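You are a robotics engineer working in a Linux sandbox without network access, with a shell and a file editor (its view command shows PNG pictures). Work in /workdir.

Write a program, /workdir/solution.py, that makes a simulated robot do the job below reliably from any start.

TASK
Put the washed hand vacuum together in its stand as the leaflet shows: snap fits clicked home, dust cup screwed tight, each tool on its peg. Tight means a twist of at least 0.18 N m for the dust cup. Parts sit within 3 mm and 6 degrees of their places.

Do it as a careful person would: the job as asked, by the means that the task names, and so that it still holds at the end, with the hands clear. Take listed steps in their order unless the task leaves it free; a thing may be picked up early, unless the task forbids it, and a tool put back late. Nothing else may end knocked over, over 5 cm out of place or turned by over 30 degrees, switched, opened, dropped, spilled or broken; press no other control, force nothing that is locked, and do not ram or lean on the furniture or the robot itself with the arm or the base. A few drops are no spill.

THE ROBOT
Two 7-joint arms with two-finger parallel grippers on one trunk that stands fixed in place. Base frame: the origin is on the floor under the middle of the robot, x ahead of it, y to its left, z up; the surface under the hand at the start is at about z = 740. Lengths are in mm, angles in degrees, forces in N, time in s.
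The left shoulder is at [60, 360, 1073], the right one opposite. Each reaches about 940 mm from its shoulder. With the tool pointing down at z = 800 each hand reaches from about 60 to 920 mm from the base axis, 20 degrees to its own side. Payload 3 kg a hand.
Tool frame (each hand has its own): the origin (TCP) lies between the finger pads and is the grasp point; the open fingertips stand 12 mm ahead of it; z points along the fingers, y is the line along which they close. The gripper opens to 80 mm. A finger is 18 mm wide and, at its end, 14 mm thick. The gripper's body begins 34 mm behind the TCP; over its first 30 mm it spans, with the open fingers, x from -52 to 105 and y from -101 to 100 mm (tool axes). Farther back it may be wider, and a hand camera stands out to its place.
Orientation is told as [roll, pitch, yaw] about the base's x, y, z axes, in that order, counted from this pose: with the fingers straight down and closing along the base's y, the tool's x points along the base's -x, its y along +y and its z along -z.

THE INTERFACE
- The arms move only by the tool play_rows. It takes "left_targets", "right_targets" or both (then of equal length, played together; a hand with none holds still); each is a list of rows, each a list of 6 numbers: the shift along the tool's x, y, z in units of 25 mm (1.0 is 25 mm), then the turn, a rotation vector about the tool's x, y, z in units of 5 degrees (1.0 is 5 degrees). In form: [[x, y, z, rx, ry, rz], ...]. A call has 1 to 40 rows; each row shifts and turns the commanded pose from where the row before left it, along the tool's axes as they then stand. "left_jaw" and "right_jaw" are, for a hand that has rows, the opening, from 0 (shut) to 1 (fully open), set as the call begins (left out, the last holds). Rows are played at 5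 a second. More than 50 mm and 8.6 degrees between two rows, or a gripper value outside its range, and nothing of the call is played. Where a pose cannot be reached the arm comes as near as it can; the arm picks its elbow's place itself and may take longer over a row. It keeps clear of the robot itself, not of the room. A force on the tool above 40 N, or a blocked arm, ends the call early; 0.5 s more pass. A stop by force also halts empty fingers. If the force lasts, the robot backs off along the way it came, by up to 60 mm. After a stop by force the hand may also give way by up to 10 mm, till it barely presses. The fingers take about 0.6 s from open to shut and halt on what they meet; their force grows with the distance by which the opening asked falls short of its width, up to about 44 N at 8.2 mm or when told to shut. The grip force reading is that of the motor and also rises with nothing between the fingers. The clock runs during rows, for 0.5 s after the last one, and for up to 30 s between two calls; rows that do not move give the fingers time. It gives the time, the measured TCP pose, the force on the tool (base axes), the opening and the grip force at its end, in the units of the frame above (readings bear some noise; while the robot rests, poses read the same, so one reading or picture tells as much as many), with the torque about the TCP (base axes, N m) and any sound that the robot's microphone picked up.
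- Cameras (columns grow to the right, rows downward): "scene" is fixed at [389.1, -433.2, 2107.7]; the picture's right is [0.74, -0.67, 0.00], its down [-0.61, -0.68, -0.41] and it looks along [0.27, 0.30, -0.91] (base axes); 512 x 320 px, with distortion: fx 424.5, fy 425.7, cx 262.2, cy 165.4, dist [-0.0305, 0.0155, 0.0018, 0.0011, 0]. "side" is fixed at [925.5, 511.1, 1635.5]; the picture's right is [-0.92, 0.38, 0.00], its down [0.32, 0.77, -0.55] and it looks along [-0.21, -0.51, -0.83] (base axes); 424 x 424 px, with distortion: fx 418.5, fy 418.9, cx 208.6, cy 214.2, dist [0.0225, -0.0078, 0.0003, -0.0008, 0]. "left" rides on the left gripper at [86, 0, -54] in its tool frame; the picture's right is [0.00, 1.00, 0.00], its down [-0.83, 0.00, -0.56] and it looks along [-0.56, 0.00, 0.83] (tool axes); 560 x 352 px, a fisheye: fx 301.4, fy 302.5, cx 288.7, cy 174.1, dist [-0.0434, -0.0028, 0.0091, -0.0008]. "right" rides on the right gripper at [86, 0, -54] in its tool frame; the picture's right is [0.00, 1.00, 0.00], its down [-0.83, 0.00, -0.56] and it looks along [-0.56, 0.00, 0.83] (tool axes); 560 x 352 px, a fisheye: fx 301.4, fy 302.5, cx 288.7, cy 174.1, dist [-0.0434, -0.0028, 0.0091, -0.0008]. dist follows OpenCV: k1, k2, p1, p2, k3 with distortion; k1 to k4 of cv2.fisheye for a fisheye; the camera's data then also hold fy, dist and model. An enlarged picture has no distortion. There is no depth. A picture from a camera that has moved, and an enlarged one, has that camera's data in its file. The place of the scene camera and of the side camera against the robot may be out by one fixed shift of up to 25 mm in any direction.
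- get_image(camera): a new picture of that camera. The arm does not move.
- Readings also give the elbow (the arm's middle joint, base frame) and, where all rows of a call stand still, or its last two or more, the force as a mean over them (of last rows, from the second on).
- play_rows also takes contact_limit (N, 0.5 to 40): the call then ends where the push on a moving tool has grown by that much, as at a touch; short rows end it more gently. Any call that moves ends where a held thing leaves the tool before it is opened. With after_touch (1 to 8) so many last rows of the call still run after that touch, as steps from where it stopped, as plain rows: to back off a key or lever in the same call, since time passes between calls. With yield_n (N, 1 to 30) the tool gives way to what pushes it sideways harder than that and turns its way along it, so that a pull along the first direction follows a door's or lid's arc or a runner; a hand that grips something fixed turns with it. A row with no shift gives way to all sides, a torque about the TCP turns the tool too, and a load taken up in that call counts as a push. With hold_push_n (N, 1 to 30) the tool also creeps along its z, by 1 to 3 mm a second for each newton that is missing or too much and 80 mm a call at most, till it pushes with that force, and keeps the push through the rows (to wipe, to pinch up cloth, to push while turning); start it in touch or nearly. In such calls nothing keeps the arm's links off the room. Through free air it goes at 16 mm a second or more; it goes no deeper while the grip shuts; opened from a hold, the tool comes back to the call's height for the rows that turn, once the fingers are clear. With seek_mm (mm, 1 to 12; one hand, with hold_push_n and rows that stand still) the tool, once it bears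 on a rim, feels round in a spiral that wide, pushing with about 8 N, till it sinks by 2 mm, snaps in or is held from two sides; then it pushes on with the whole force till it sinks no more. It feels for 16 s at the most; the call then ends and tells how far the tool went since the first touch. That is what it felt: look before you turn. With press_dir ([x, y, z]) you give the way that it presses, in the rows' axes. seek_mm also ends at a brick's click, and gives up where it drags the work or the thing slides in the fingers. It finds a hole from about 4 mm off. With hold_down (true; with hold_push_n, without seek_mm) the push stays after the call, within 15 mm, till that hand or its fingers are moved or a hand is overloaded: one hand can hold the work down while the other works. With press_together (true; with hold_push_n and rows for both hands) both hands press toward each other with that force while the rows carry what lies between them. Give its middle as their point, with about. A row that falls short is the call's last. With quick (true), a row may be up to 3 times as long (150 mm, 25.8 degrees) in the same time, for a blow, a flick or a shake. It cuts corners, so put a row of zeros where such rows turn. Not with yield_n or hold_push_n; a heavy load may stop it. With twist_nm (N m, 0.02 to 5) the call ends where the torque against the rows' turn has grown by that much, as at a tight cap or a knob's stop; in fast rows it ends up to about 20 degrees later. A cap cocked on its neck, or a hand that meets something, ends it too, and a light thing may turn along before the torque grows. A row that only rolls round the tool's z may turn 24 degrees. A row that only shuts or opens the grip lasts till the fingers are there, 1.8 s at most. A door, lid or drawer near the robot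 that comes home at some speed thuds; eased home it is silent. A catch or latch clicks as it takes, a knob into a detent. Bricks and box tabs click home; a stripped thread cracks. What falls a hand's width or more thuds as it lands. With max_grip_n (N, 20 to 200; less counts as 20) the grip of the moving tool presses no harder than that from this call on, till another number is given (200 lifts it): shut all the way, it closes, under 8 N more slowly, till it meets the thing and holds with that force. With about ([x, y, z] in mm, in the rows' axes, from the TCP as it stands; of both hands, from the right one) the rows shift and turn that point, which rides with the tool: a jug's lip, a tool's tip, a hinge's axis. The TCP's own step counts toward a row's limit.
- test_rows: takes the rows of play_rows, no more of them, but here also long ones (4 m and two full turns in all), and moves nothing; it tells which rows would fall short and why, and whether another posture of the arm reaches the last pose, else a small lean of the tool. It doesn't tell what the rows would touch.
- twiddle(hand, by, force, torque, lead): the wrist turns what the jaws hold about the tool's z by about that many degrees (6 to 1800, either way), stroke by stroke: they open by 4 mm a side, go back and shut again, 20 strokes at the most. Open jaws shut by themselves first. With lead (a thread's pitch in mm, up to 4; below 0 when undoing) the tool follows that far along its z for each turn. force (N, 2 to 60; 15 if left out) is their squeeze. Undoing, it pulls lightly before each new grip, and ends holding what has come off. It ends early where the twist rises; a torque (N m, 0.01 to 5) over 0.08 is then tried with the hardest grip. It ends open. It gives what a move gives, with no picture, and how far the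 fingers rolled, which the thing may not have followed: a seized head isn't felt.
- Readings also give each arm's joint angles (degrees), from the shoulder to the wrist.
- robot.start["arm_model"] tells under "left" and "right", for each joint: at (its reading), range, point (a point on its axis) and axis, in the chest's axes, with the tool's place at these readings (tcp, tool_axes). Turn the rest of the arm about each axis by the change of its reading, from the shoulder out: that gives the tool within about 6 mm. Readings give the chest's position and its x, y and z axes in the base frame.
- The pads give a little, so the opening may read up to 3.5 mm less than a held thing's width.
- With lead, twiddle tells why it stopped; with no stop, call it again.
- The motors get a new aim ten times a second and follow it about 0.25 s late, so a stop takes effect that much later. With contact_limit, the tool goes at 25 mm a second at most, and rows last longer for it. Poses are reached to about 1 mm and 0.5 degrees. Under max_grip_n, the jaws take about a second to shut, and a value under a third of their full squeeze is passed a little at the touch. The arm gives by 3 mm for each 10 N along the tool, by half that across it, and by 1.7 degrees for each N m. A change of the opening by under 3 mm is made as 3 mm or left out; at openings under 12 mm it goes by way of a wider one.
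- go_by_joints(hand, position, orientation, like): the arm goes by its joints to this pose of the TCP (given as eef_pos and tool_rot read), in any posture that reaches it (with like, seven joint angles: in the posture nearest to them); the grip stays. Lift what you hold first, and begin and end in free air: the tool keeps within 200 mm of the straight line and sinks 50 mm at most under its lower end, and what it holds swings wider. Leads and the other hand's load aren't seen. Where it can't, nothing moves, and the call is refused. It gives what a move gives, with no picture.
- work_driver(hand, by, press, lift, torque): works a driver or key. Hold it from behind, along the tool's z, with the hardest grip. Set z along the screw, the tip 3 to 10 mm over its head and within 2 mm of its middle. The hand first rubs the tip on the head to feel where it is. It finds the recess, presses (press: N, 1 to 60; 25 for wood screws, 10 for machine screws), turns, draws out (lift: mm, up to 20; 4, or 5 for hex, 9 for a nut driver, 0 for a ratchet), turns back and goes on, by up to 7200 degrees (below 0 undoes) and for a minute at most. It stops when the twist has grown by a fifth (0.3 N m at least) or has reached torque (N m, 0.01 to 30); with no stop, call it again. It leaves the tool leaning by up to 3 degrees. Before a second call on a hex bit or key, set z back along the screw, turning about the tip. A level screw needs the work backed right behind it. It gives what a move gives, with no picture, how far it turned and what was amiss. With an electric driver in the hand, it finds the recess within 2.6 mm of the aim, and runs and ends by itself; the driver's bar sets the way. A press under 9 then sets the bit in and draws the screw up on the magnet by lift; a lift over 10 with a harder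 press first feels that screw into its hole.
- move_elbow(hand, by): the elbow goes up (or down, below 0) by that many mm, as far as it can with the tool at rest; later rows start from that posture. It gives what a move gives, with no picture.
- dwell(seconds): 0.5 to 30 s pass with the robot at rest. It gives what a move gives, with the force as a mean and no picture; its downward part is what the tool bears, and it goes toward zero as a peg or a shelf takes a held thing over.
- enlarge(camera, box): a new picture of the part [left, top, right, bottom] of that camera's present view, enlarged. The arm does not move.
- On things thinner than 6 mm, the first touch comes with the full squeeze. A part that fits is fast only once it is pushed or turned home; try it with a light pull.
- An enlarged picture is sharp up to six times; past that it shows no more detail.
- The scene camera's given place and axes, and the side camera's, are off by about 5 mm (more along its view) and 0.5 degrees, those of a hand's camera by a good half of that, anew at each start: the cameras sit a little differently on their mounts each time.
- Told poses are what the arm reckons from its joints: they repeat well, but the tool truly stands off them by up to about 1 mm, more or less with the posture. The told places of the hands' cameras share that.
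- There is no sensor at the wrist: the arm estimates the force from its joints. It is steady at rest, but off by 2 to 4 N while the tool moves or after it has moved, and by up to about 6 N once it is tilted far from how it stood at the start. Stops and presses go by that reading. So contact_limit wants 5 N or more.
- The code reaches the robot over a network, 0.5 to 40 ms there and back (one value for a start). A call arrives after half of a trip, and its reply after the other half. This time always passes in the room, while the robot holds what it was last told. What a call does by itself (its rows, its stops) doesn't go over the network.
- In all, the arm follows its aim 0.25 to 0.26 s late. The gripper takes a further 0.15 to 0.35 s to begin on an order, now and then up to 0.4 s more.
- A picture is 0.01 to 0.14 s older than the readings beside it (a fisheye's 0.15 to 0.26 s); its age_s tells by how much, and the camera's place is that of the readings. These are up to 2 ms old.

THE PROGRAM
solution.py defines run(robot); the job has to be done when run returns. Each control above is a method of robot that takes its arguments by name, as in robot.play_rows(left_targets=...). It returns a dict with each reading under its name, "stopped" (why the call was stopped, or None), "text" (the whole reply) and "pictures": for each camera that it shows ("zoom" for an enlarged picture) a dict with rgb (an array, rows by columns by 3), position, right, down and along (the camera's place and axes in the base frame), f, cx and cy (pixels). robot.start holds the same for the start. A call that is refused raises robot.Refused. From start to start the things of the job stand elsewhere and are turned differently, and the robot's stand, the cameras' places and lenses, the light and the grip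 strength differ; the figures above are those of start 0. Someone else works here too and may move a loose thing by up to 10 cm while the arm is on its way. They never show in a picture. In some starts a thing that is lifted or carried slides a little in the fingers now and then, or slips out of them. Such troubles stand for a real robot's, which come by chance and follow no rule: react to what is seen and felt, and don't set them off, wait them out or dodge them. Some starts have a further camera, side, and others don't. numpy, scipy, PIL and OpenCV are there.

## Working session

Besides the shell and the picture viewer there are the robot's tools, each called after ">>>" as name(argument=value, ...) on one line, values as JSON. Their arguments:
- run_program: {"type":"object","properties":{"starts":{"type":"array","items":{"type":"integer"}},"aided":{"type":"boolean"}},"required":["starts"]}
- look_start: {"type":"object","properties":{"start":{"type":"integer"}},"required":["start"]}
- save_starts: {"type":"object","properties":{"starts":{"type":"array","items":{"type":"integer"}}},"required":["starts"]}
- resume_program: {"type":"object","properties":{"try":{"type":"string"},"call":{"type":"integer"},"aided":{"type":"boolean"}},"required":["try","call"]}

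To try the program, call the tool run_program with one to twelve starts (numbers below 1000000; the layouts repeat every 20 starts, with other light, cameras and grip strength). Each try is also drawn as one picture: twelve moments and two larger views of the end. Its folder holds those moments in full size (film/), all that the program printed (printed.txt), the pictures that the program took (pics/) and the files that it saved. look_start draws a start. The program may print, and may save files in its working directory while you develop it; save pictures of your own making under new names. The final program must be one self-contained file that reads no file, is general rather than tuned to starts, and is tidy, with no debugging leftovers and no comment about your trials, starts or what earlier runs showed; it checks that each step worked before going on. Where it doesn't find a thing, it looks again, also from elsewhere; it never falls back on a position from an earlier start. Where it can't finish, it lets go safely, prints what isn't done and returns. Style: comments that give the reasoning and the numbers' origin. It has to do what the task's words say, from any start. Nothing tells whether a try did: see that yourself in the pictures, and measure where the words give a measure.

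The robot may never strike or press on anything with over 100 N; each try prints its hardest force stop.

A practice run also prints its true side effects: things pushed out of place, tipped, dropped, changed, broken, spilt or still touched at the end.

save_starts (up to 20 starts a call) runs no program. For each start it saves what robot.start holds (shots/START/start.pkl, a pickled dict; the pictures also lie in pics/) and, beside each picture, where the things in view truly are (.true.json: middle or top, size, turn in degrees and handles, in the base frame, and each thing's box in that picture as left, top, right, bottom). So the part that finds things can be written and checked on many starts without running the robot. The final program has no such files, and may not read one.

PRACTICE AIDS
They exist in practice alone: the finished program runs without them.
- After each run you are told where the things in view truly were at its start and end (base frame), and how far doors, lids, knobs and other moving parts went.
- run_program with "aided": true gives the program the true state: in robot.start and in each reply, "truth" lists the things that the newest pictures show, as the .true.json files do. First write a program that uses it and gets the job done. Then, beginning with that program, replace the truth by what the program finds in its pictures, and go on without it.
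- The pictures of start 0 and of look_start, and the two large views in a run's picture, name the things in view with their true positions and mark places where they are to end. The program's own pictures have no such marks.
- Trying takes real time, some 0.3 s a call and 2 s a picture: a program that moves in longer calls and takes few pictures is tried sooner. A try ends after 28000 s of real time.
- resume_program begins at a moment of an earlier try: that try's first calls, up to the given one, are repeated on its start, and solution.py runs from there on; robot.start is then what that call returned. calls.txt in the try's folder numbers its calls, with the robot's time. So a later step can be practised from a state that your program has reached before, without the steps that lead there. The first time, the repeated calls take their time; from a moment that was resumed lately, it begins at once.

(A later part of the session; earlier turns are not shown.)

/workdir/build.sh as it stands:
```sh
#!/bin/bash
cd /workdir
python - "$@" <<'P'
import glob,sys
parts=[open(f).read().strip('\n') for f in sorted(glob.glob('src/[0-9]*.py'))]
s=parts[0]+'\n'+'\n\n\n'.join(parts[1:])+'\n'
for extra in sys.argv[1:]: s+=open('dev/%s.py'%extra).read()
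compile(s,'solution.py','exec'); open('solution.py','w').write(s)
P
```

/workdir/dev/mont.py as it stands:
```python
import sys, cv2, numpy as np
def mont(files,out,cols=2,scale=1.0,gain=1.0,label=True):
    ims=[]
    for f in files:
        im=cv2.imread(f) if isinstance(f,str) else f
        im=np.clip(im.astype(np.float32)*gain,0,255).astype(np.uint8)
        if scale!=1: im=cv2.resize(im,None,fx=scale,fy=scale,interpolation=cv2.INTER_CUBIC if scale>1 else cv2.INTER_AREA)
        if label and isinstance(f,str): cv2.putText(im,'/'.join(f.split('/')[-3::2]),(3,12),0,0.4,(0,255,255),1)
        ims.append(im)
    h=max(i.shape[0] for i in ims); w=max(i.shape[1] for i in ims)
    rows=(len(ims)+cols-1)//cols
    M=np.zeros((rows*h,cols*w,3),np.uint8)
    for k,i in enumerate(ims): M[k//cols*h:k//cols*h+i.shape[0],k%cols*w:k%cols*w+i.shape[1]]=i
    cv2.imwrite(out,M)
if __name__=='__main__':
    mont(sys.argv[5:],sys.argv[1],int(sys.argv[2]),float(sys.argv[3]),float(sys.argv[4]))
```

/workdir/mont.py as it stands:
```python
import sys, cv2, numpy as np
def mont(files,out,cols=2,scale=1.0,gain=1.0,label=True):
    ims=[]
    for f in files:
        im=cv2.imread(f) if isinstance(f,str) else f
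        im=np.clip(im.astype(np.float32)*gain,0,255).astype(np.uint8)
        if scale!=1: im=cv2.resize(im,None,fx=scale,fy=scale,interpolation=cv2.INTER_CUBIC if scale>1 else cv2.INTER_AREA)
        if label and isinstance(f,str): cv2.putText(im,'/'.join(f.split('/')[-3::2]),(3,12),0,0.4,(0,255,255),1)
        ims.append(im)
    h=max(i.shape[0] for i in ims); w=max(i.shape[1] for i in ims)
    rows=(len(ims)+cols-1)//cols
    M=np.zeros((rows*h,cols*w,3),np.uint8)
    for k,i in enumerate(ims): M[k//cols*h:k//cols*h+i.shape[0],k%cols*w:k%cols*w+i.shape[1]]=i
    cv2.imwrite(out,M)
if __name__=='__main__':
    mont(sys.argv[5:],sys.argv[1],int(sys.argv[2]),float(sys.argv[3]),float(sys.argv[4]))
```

>>> resume_program(try="057_start1013", call=356, aided=true)

```text
start 1013: the program ran to its end; ended at 589 s after 8 calls; force stops 0; side effects: none; picture: runs/061_start1013/film.png
truly, at the start (base frame, mm): battery pack middle [615.0, 385.0, 780.0], turned -27.0 degrees; sealing ring middle [684.0, 247.0, 760.0], turned -106.0 degrees; foam sleeve middle [795.0, 254.0, 764.0], turned -27.0 degrees; mesh strainer middle [622.0, 288.0, 768.0], turned 153.0 degrees; extension tube middle [727.0, -218.0, 796.0], turned -8.0 degrees; crevice nozzle middle [742.0, -342.0, 788.0], turned -110.0 degrees; dusting brush middle [655.0, -287.0, 772.0], turned -73.0 degrees; mattress nozzle middle [620.0, -233.0, 775.0], turned -97.0 degrees; motor unit middle [702.0, 345.0, 770.0], turned -49.0 degrees; pleated filter middle [777.0, 187.0, 758.0], turned -177.0 degrees; dust cup middle [836.0, -281.0, 770.0], turned 162.0 degrees; nose cone middle [682.0, -361.0, 765.0], turned -96.0 degrees; vacuum parts tray middle [697.0, 296.0, 751.0], turned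 -106.0 degrees; vacuum stand middle [728.0, -30.0, 763.0], turned -90.0 degrees; nozzle tray middle [730.0, -310.0, 745.0], turned -90.0 degrees
truly, at the end (base frame, mm): battery pack middle [728.0, 66.0, 794.0], turned -62.0 degrees; sealing ring middle [728.0, 66.0, 876.0], turned -121.0 degrees; foam sleeve middle [729.0, 65.0, 906.0], turned -45.0 degrees; mesh strainer middle [730.0, 65.0, 911.0], turned 138.0 degrees; extension tube middle [727.0, -218.0, 796.0], turned -8.0 degrees; crevice nozzle middle [742.0, -342.0, 788.0], turned -110.0 degrees; dusting brush middle [655.0, -287.0, 772.0], turned -73.0 degrees; mattress nozzle middle [620.0, -233.0, 775.0], turned -97.0 degrees; motor unit middle [728.0, 66.0, 859.0], turned 163.0 degrees; pleated filter middle [728.0, 66.0, 908.0], turned 97.0 degrees; dust cup middle [794.0, -247.0, 770.0], turned 59.0 degrees; nose cone middle [682.0, -361.0, 765.0], turned -96.0 degrees; nozzle tray middle [730.0, -310.0, 745.0], turned -90.0 degrees; vacuum stand middle [728.0, -30.0, 763.0], turned -90.0 degrees; vacuum leaflet middle [984.0, -27.0, 873.0], turned -90.0 degrees; vacuum parts tray middle [697.0, 296.0, 751.0], turned -106.0 degrees
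right_eef_pos: [829.3, -264.9, 811.6]
right_tool_rot: [-16.2, -0.3, 105.2]
right_wrist_force: [-0.4, -0.5, 3.0]
right_torque: [0.08, -0.28, -0.09]
right_gripper_width: 59.0
right_grip_force: 0.1
right_joint angles: [-6.0, 54.6, 15.8, 81.1, -17.3, 30.6, -89.8]
right_elbow: [364.0, -369.1, 1191.2]
right joints allow a turn about the tool's z of: [240.0, -140.0]
stopped in row 7 (right hand): the force on the tool changed by as much as was asked; the commanded pose now lies on the row's line, as far along as the tool got
[827.9, -265.3, 815.7] [0.6, -0.3, 0.3]
[826.5, -265.6, 820.6] [1.3, 0.2, -0.2]
[825.2, -266.2, 825.4] [1.7, -0.3, 0.2]
[823.6, -266.4, 830.4] [1.3, 0.4, 0.4]
[822.4, -267.0, 835.3] [0.9, 1.4, 0.3]
```

>>> resume_program(try="057_start1011", call=351, aided=true)

```text
start 1011: the program ran to its end; ended at 570 s after 8 calls; force stops 0; side effects: vac mesh is still touched; picture: runs/062_start1011/film.png
truly, at the start (base frame, mm): battery pack middle [737.0, 225.0, 780.0], turned -88.0 degrees; sealing ring middle [655.0, 123.0, 760.0], turned -88.0 degrees; foam sleeve middle [568.0, 89.0, 764.0], turned 4.0 degrees; mesh strainer middle [564.0, 148.0, 768.0], turned -139.0 degrees; extension tube middle [652.0, -415.0, 796.0], turned 122.0 degrees; crevice nozzle middle [596.0, -356.0, 788.0], turned -122.0 degrees; dusting brush middle [573.0, -426.0, 772.0], turned 75.0 degrees; mattress nozzle middle [538.0, -327.0, 775.0], turned -168.0 degrees; motor unit middle [652.0, 222.0, 787.0], turned -88.0 degrees; pleated filter middle [719.0, 161.0, 758.0], turned 51.0 degrees; dust cup middle [751.0, -385.0, 770.0], turned 72.0 degrees; nose cone middle [736.0, -463.0, 765.0], turned -92.0 degrees; vacuum parts tray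 middle [653.0, 172.0, 751.0], turned -88.0 degrees; vacuum stand middle [678.0, -130.0, 763.0], turned -90.0 degrees; nozzle tray middle [653.0, -410.0, 745.0], turned -92.0 degrees
truly, at the end (base frame, mm): battery pack middle [678.0, -35.0, 794.0], turned -103.0 degrees; sealing ring middle [678.0, -35.0, 876.0], turned -103.0 degrees; foam sleeve middle [678.0, -35.0, 906.0], turned -29.0 degrees; mesh strainer middle [568.0, 152.0, 792.0], turned -140.0 degrees; extension tube middle [652.0, -415.0, 796.0], turned 122.0 degrees; crevice nozzle middle [596.0, -356.0, 788.0], turned -122.0 degrees; dusting brush middle [573.0, -426.0, 772.0], turned 75.0 degrees; mattress nozzle middle [538.0, -327.0, 775.0], turned -168.0 degrees; motor unit middle [678.0, -35.0, 859.0], turned -103.0 degrees; pleated filter middle [678.0, -35.0, 908.0], turned 108.0 degrees; dust cup middle [751.0, -385.0, 770.0], turned 72.0 degrees; nose cone middle [736.0, -463.0, 765.0], turned -92.0 degrees; vacuum parts tray middle [653.0, 172.0, 751.0], turned -88.0 degrees; vacuum stand middle [678.0, -130.0, 763.0], turned -90.0 degrees
right_eef_pos: [568.5, 153.9, 792.1]
right_tool_rot: [-0.1, 20.5, 45.0]
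right_wrist_force: [-1.2, 0.9, 0.4]
right_torque: [-0.06, -0.07, 0.2]
right_gripper_width: 38.5
right_grip_force: 29.5
right_joint angles: [44.0, 73.1, 3.2, 39.1, -3.0, 88.3, 1.1]
right_elbow: [291.0, -130.3, 1085.9]
right joints allow a turn about the tool's z of: [120.0, -220.0]
stopped in row 14 (right hand): the force on the tool changed by as much as was asked; the commanded pose now lies on the row's line, as far along as the tool got
[569.7, 155.1, 796.4] [-1.7, 0.8, 0.2]
[570.9, 156.7, 801.1] [-2.5, 0.8, -0.7]
[571.9, 157.1, 805.9] [-1.6, 0.3, -2.7]
[572.0, 157.5, 810.9] [-0.7, 0.4, -1.4]
[572.0, 157.5, 810.9] [-0.8, 0.4, -1.5]
```

>>> resume_program(try="057_start1014", call=284, aided=true)

```text
start 1014: the program ran to its end; ended at 469 s after 8 calls; force stops 0; side effects: none; picture: runs/063_start1014/film.png
truly, at the start (base frame, mm): battery pack middle [848.0, 340.0, 780.0], turned -113.0 degrees; sealing ring middle [748.0, 266.0, 760.0], turned -98.0 degrees; foam sleeve middle [679.0, 377.0, 764.0], turned -98.0 degrees; mesh strainer middle [664.0, 278.0, 768.0], turned -98.0 degrees; extension tube middle [641.0, -256.0, 796.0], turned -69.0 degrees; crevice nozzle middle [651.0, -326.0, 788.0], turned -13.0 degrees; dusting brush middle [708.0, -306.0, 772.0], turned -37.0 degrees; mattress nozzle middle [753.0, -219.0, 775.0], turned -99.0 degrees; motor unit middle [763.0, 364.0, 787.0], turned -98.0 degrees; pleated filter middle [659.0, 332.0, 758.0], turned 71.0 degrees; dust cup middle [837.0, -232.0, 782.0], turned -99.0 degrees; nose cone middle [658.0, -173.0, 765.0], turned 163.0 degrees; nozzle tray middle [746.0, -268.0, 745.0], turned -99.0 degrees; vacuum stand middle [778.0, 20.0, 763.0], turned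 -90.0 degrees; vacuum parts tray middle [756.0, 315.0, 751.0], turned -98.0 degrees
truly, at the end (base frame, mm): battery pack middle [778.0, 115.0, 794.0], turned -124.0 degrees; sealing ring middle [779.0, 115.0, 876.0], turned -128.0 degrees; foam sleeve middle [779.0, 115.0, 906.0], turned -114.0 degrees; mesh strainer middle [659.0, 280.0, 768.0], turned -97.0 degrees; extension tube middle [641.0, -256.0, 796.0], turned -69.0 degrees; crevice nozzle middle [651.0, -326.0, 788.0], turned -13.0 degrees; dusting brush middle [708.0, -306.0, 772.0], turned -37.0 degrees; mattress nozzle middle [753.0, -219.0, 775.0], turned -99.0 degrees; motor unit middle [778.0, 115.0, 859.0], turned -114.0 degrees; pleated filter middle [778.0, 115.0, 908.0], turned 78.0 degrees; dust cup middle [837.0, -232.0, 782.0], turned -99.0 degrees; nose cone middle [658.0, -173.0, 765.0], turned 163.0 degrees; vacuum parts tray middle [756.0, 315.0, 751.0], turned -98.0 degrees; vacuum stand middle [778.0, 20.0, 763.0], turned -90.0 degrees
left_eef_pos: [668.9, 276.8, 814.9]
left_tool_rot: [0.6, 18.5, -14.8]
left_wrist_force: [0.3, -0.6, -1.3]
left_mean force: [0.33, -0.54, -1.5]
left_torque: [0.05, -0.08, 0.22]
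left_gripper_width: 28.6
left_grip_force: 0.1
left_joint angles: [12.4, 41.1, -4.6, 94.9, 0.5, 62.4, -6.7]
left_elbow: [325.1, 309.0, 1257.1]
left joints allow a turn about the tool's z of: [230.0, -150.0]
stopped in row 8 (left hand): the held thing left the tool; the commanded pose is now the measured one
[670.5, 276.1, 819.6] [0.8, 0.3, -1.7]
[671.8, 276.2, 824.5] [0.5, 0.3, -1.5]
[673.2, 275.4, 828.8] [0.2, 0.6, -1.6]
[675.4, 275.3, 833.9] [0.7, 0.9, -0.8]
[675.9, 274.6, 838.4] [0.2, 0.7, -1.0]
```

```bash
cd /workdir && ./build.sh; ls runs/06[123]*/pics/*.png
```

```text
runs/061_start1013/pics/400_right.png
runs/061_start1013/pics/401_scene.png
runs/061_start1013/pics/402_zoom.png
runs/062_start1011/pics/395_right.png
runs/062_start1011/pics/396_scene.png
runs/062_start1011/pics/397_zoom.png
runs/063_start1014/pics/325_left.png
runs/063_start1014/pics/326_scene.png
runs/063_start1014/pics/327_zoom.png
```

```bash
cd /workdir && sed -n 338,352p runs/057_start1011/calls.txt | tr '\n' ';'; echo; echo; sed -n 268,286p runs/057_start1014/calls.txt | tr '\n' ';'; echo; grep -c REFUSED runs/0[45]*/log.txt | grep -v ":0"; grep -h REFUSED runs/0[45]*/log.txt | cut -c1-330 | tail -12; for s in 1011 1014; do awk '/>> take strainer/{f=1} /secure strainer/{f=0} f' runs/058_start$s/log.txt | grep -v "  fit" | cut -c1-130 | head -24; done
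```

```text
338 543.5 s play_rows;339 545.1 s play_rows;340 546.5 s play_rows;341 547.8 s play_rows;342 547.8 s enlarge;343 549.1 s play_rows;344 550.4 s play_rows;345 552.0 s play_rows;346 553.1 s go_by_joints;347 554.3 s go_by_joints;348 555.5 s play_rows;349 555.5 s enlarge;350 560.9 s play_rows;351 564.3 s play_rows;352 566.0 s play_rows;

268 440.9 s enlarge;269 442.7 s go_by_joints;270 445.2 s go_by_joints;271 446.3 s play_rows;272 446.4 s enlarge;273 447.5 s play_rows;274 448.2 s play_rows;275 448.9 s play_rows;276 449.6 s play_rows;277 451.0 s play_rows;278 452.5 s go_by_joints;279 453.8 s go_by_joints;280 455.1 s go_by_joints;281 456.4 s go_by_joints;282 457.5 s play_rows;283 457.5 s enlarge;284 462.4 s play_rows;285 464.1 s play_rows;286 470.4 s play_rows;
runs/040_start59/log.txt:1
451 go_by_joints REFUSED go_by_joints was refused: it found no way there; nothing moved {'hand': 'left', 'position': [837.0835313107195, 419.1265298856062, 975.9671817405911], 'orientation': [-49.16996927202166, 28.610791595167193, 115.00255956195805], 'like': [-26.971786330090765, 45.877430141288926, 40.83564542739572, 92.08986
>> take strainer cost 0.2 rise 130 72 grasp [0.0, 0.0, 40.0, 0.0, 0.0, -1.0] cpu 73
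327 play r n4 [678.5, -34.0, 997.0] [-0.7, -2.2, 30.2] F [-0.1, 0.2, -0.7] Tz -0.01 w 49.5 0.1 
328 go_b r n0 [565.0, 148.0, 916.4] [-0.3, -0.1, 45.2] F [-0.9, 1.1, -1.6] Tz 0.01 w 49.5 0.1 
329 play r n3 [565.0, 147.8, 916.4] [0.0, -0.2, 45.2] F [-1.0, 0.9, -1.6] Tz -0.03 w 49.5 0.1 
331 play r n8 [564.2, 149.5, 818.3] [0.0, -0.2, 45.2] F [-1.1, 0.0, -0.9] Tz -0.03 w 49.5 0.1 
333 play r n10 [564.5, 149.1, 786.2] [0.0, -0.2, 45.2] F [-1.6, 1.4, -1.5] Tz 0.0 w 49.5 0.0 
334 play r n4 [564.5, 149.1, 786.2] [0.0, -0.2, 45.2] F [-1.7, 1.4, -1.3] Tz 0.0 w 38.7 30.2 
335 play r n10 [564.3, 148.9, 800.2] [0.0, -0.2, 45.2] F [-1.0, -0.4, -1.8] Tz -0.05 w 38.7 30.5 
336 play r n9 [564.1, 149.6, 916.0] [0.0, -0.2, 45.2] F [-2.7, 0.4, 0.4] Tz -0.04 w 38.7 29.9 
>> insert right cpu 74
338 go_b r n0 [678.7, -33.6, 1000.4] [0.0, 0.2, 29.6] F [-0.1, 0.1, -0.8] Tz -0.07 w 38.7 30.9 
339 play r n3 [679.2, -33.9, 1000.3] [0.0, 0.2, 29.7] F [-0.4, 0.1, -0.4] Tz 0.0 w 38.7 30.4 
341 play r n4 [679.4, -35.2, 1000.2] [0.0, 0.2, 29.7] F [-0.6, 0.4, -0.5] Tz -0.04 w 38.7 29.4 
342 play r n5 [679.5, -35.1, 973.8] [0.0, 0.2, 29.7] F [-1.8, 1.5, -0.6] Tz 0.05 w 38.7 30.3 
344 play r n4 [679.5, -34.9, 970.9] [0.0, 0.2, 29.6] F [-1.9, 2.5, -1.2] Tz 0.07 w 38.7 31.0 
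345 play r n12 [679.7, -34.6, 958.1] [0.0, 0.2, 29.7] F [-1.9, 1.4, -0.4] Tz 0.04 w 38.7 30.5 
346 play r n24 [679.4, -34.5, 928.2] [0.0, 0.1, 29.7] F [-1.9, -0.2, 2.4] Tz 0.01 w 38.7 30.8 
347 play r n4 [679.1, -34.3, 926.3] [0.0, 0.1, 29.7] F [-2.2, 1.1, -0.8] Tz 0.03 w 46.6 0.0 
348 play r n7 [678.6, -34.7, 998.6] [0.0, 0.1, 29.7] F [-0.6, 0.4, -1.8] Tz -0.13 w 46.6 0.1 
>> take strainer cost 0.2 rise 130 72 grasp [0.0, 0.0, 40.0, 0.0, 0.0, -1.0] cpu 103
337 play l n4 [777.4, 115.8, 996.4] [0.1, -0.2, -15.4] F [-0.1, -0.1, 0.0] Tz 0.16 w 48.9 0.1 
338 go_b l n0 [739.1, 195.5, 956.5] [0.1, -0.2, -15.4] F [0.0, -0.7, 0.4] Tz 0.15 w 48.9 0.0 
339 go_b l n0 [664.7, 278.0, 916.0] [0.3, -0.1, -14.9] F [-0.6, 0.3, 0.3] Tz 0.34 w 48.9 0.1 
340 play l n3 [664.3, 278.3, 915.9] [0.3, 0.0, -14.9] F [-0.3, -0.2, -0.2] Tz 0.36 w 48.9 0.1 
342 play l n8 [664.5, 278.6, 818.4] [0.3, 0.0, -14.9] F [0.7, 0.0, -0.5] Tz 0.28 w 48.9 0.1 
344 play l n10 [664.0, 278.6, 786.3] [0.3, 0.0, -14.9] F [0.6, 0.6, 0.1] Tz 0.23 w 48.9 0.0 
345 play l n4 [664.0, 278.6, 786.4] [0.3, 0.0, -14.9] F [0.7, 0.6, 0.2] Tz 0.23 w 38.6 29.8 
346 play l n10 [664.1, 278.9, 800.1] [0.3, 0.0, -14.9] F [0.5, -0.4, -0.7] Tz 0.31 w 38.6 30.3 
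347 play l n9 [663.8, 279.0, 916.1] [0.3, 0.0, -14.9] F [-0.2, -0.3, 0.7] Tz 0.15 w 38.6 30.4 
>> insert left cpu 103
349 go_b l n0 [740.7, 199.4, 958.0] [0.2, 0.1, -15.5] F [0.1, 0.8, 0.6] Tz 0.23 w 38.6 30.0 
350 go_b l n0 [778.6, 115.4, 999.6] [0.2, 0.1, -15.5] F [-0.6, 1.4, -0.3] Tz 0.3 w 38.6 30.2 
351 play l n3 [778.6, 115.7, 999.9] [0.2, 0.1, -15.5] F [-0.6, 1.3, -0.2] Tz 0.3 w 38.6 30.7 
353 play l n4 [778.6, 115.7, 999.8] [0.2, 0.1, -15.5] F [-0.7, 1.3, -0.2] Tz 0.31 w 38.6 30.2 
354 play l n5 [779.0, 115.4, 973.4] [0.2, 0.1, -15.5] F [0.3, 1.0, 0.6] Tz 0.21 w 38.6 29.9 
356 play l n4 [778.6, 115.3, 971.2] [0.2, 0.1, -15.5] F [-0.3, 1.1, 0.3] Tz 0.19 w 38.6 30.1 
357 play l n12 [779.1, 115.0, 958.2] [0.2, 0.1, -15.5] F [-0.6, 0.0, -0.9] Tz 0.3 w 38.6 30.1 
358 play l n24 [779.1, 115.8, 928.3] [0.3, 0.1, -15.5] F [0.6, 0.7, 2.9] Tz 0.09 w 38.6 30.1 
359 play l n4 [779.1, 115.4, 926.3] [0.3, 0.1, -15.0] F [0.3, -0.2, -0.4] Tz 0.21 w 46.4 0.1 
360 play l n7 [778.7, 115.7, 998.7] [0.3, 0.1, -15.0] F [0.2, 0.0, 0.7] Tz 0.19 w 46.4 0.1 
```

```bash
cd /workdir && python dev/mont.py v/m.png 5 0.5 1 runs/057_start1011/pics/{376,379,384,391}_zoom.png runs/062_start1011/pics/397_zoom.png runs/057_start1014/pics/{300,306,310,321}_zoom.png runs/063_start1014/pics/327_zoom.png
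```

```text
(no output)
```

View /workdir/v/m.png

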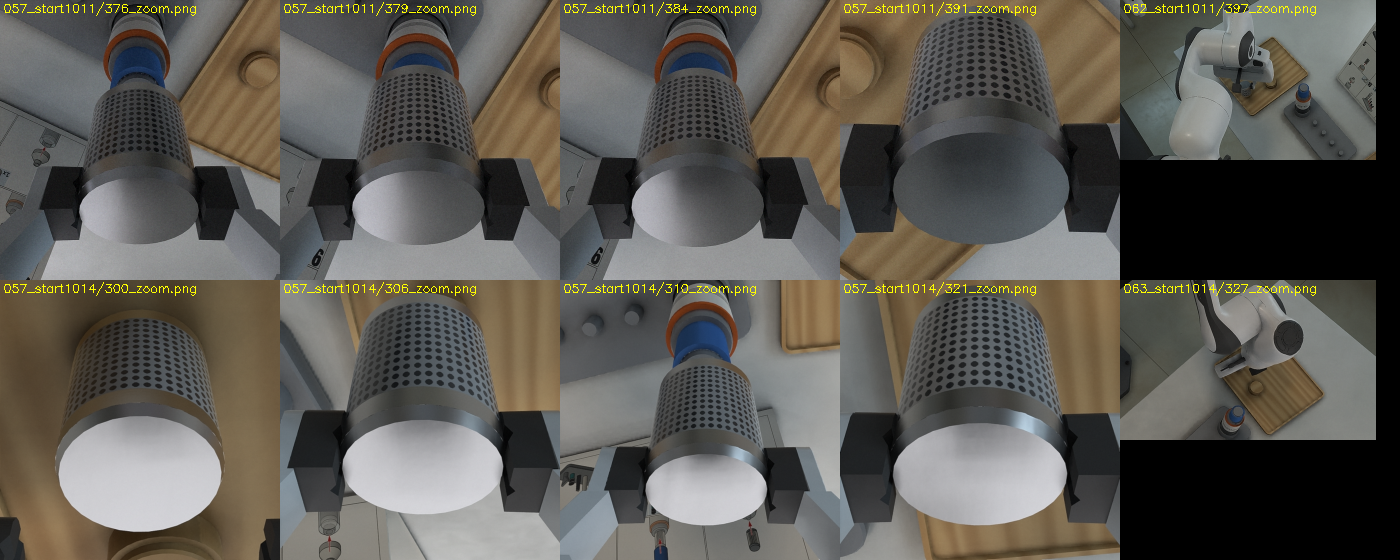

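```bash
cd /workdir && ls -la && wc -l src/* solution.py && diff solution.py dev/final_v2.py && echo same && cat build.sh
```

```text
total 180
drwxr-xr-x   9 agent agent   4096 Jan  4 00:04 .
drwxr-xr-x  22 root  root    4096 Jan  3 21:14 ..
-rwxr-xr-x   1 agent agent    314 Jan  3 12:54 build.sh
drwxr-xr-x   4 agent agent   4096 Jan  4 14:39 dev
-rwxr-xr-x   1 agent agent   1284 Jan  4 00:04 ev.sh
-rwxr-xr-x   1 agent agent     29 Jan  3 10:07 last.sh
-rwxr-xr-x   1 agent agent    405 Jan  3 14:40 lg.sh
-rw-r--r--   1 agent agent    815 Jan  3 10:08 m2.py
-rw-r--r--   1 agent agent    877 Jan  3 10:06 mont.py
drwxr-xr-x   2 agent agent   4096 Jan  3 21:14 pics
drwxr-xr-x 176 agent agent   4096 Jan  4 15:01 runs
drwxr-xr-x  22 agent agent   4096 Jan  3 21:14 shots
-rw-r--r--   1 agent agent 120640 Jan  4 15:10 solution.py
drwxr-xr-x   2 agent agent   4096 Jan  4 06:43 src
drwxr-xr-x   3 agent agent   4096 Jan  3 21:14 start0
drwxr-xr-x   2 agent agent   4096 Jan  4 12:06 v
    16 src/00_head.py
    82 src/10_geometry.py
   157 src/20_solids.py
    71 src/25_catalogue.py
    32 src/26_parts.py
    57 src/27_hand.py
   240 src/30_views.py
   147 src/35_finder.py
    72 src/40_kinematics.py
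   160 src/50_arm.py
   198 src/60_bench.py
   343 src/70_planner.py
   581 src/80_job.py
  2167 solution.py
  4323 total
same
#!/bin/bash
cd /workdir
python - "$@" <<'P'
import glob,sys
parts=[open(f).read().strip('\n') for f in sorted(glob.glob('src/[0-9]*.py'))]
s=parts[0]+'\n'+'\n\n\n'.join(parts[1:])+'\n'
for extra in sys.argv[1:]: s+=open('dev/%s.py'%extra).read()
compile(s,'solution.py','exec'); open('solution.py','w').write(s)
P
```

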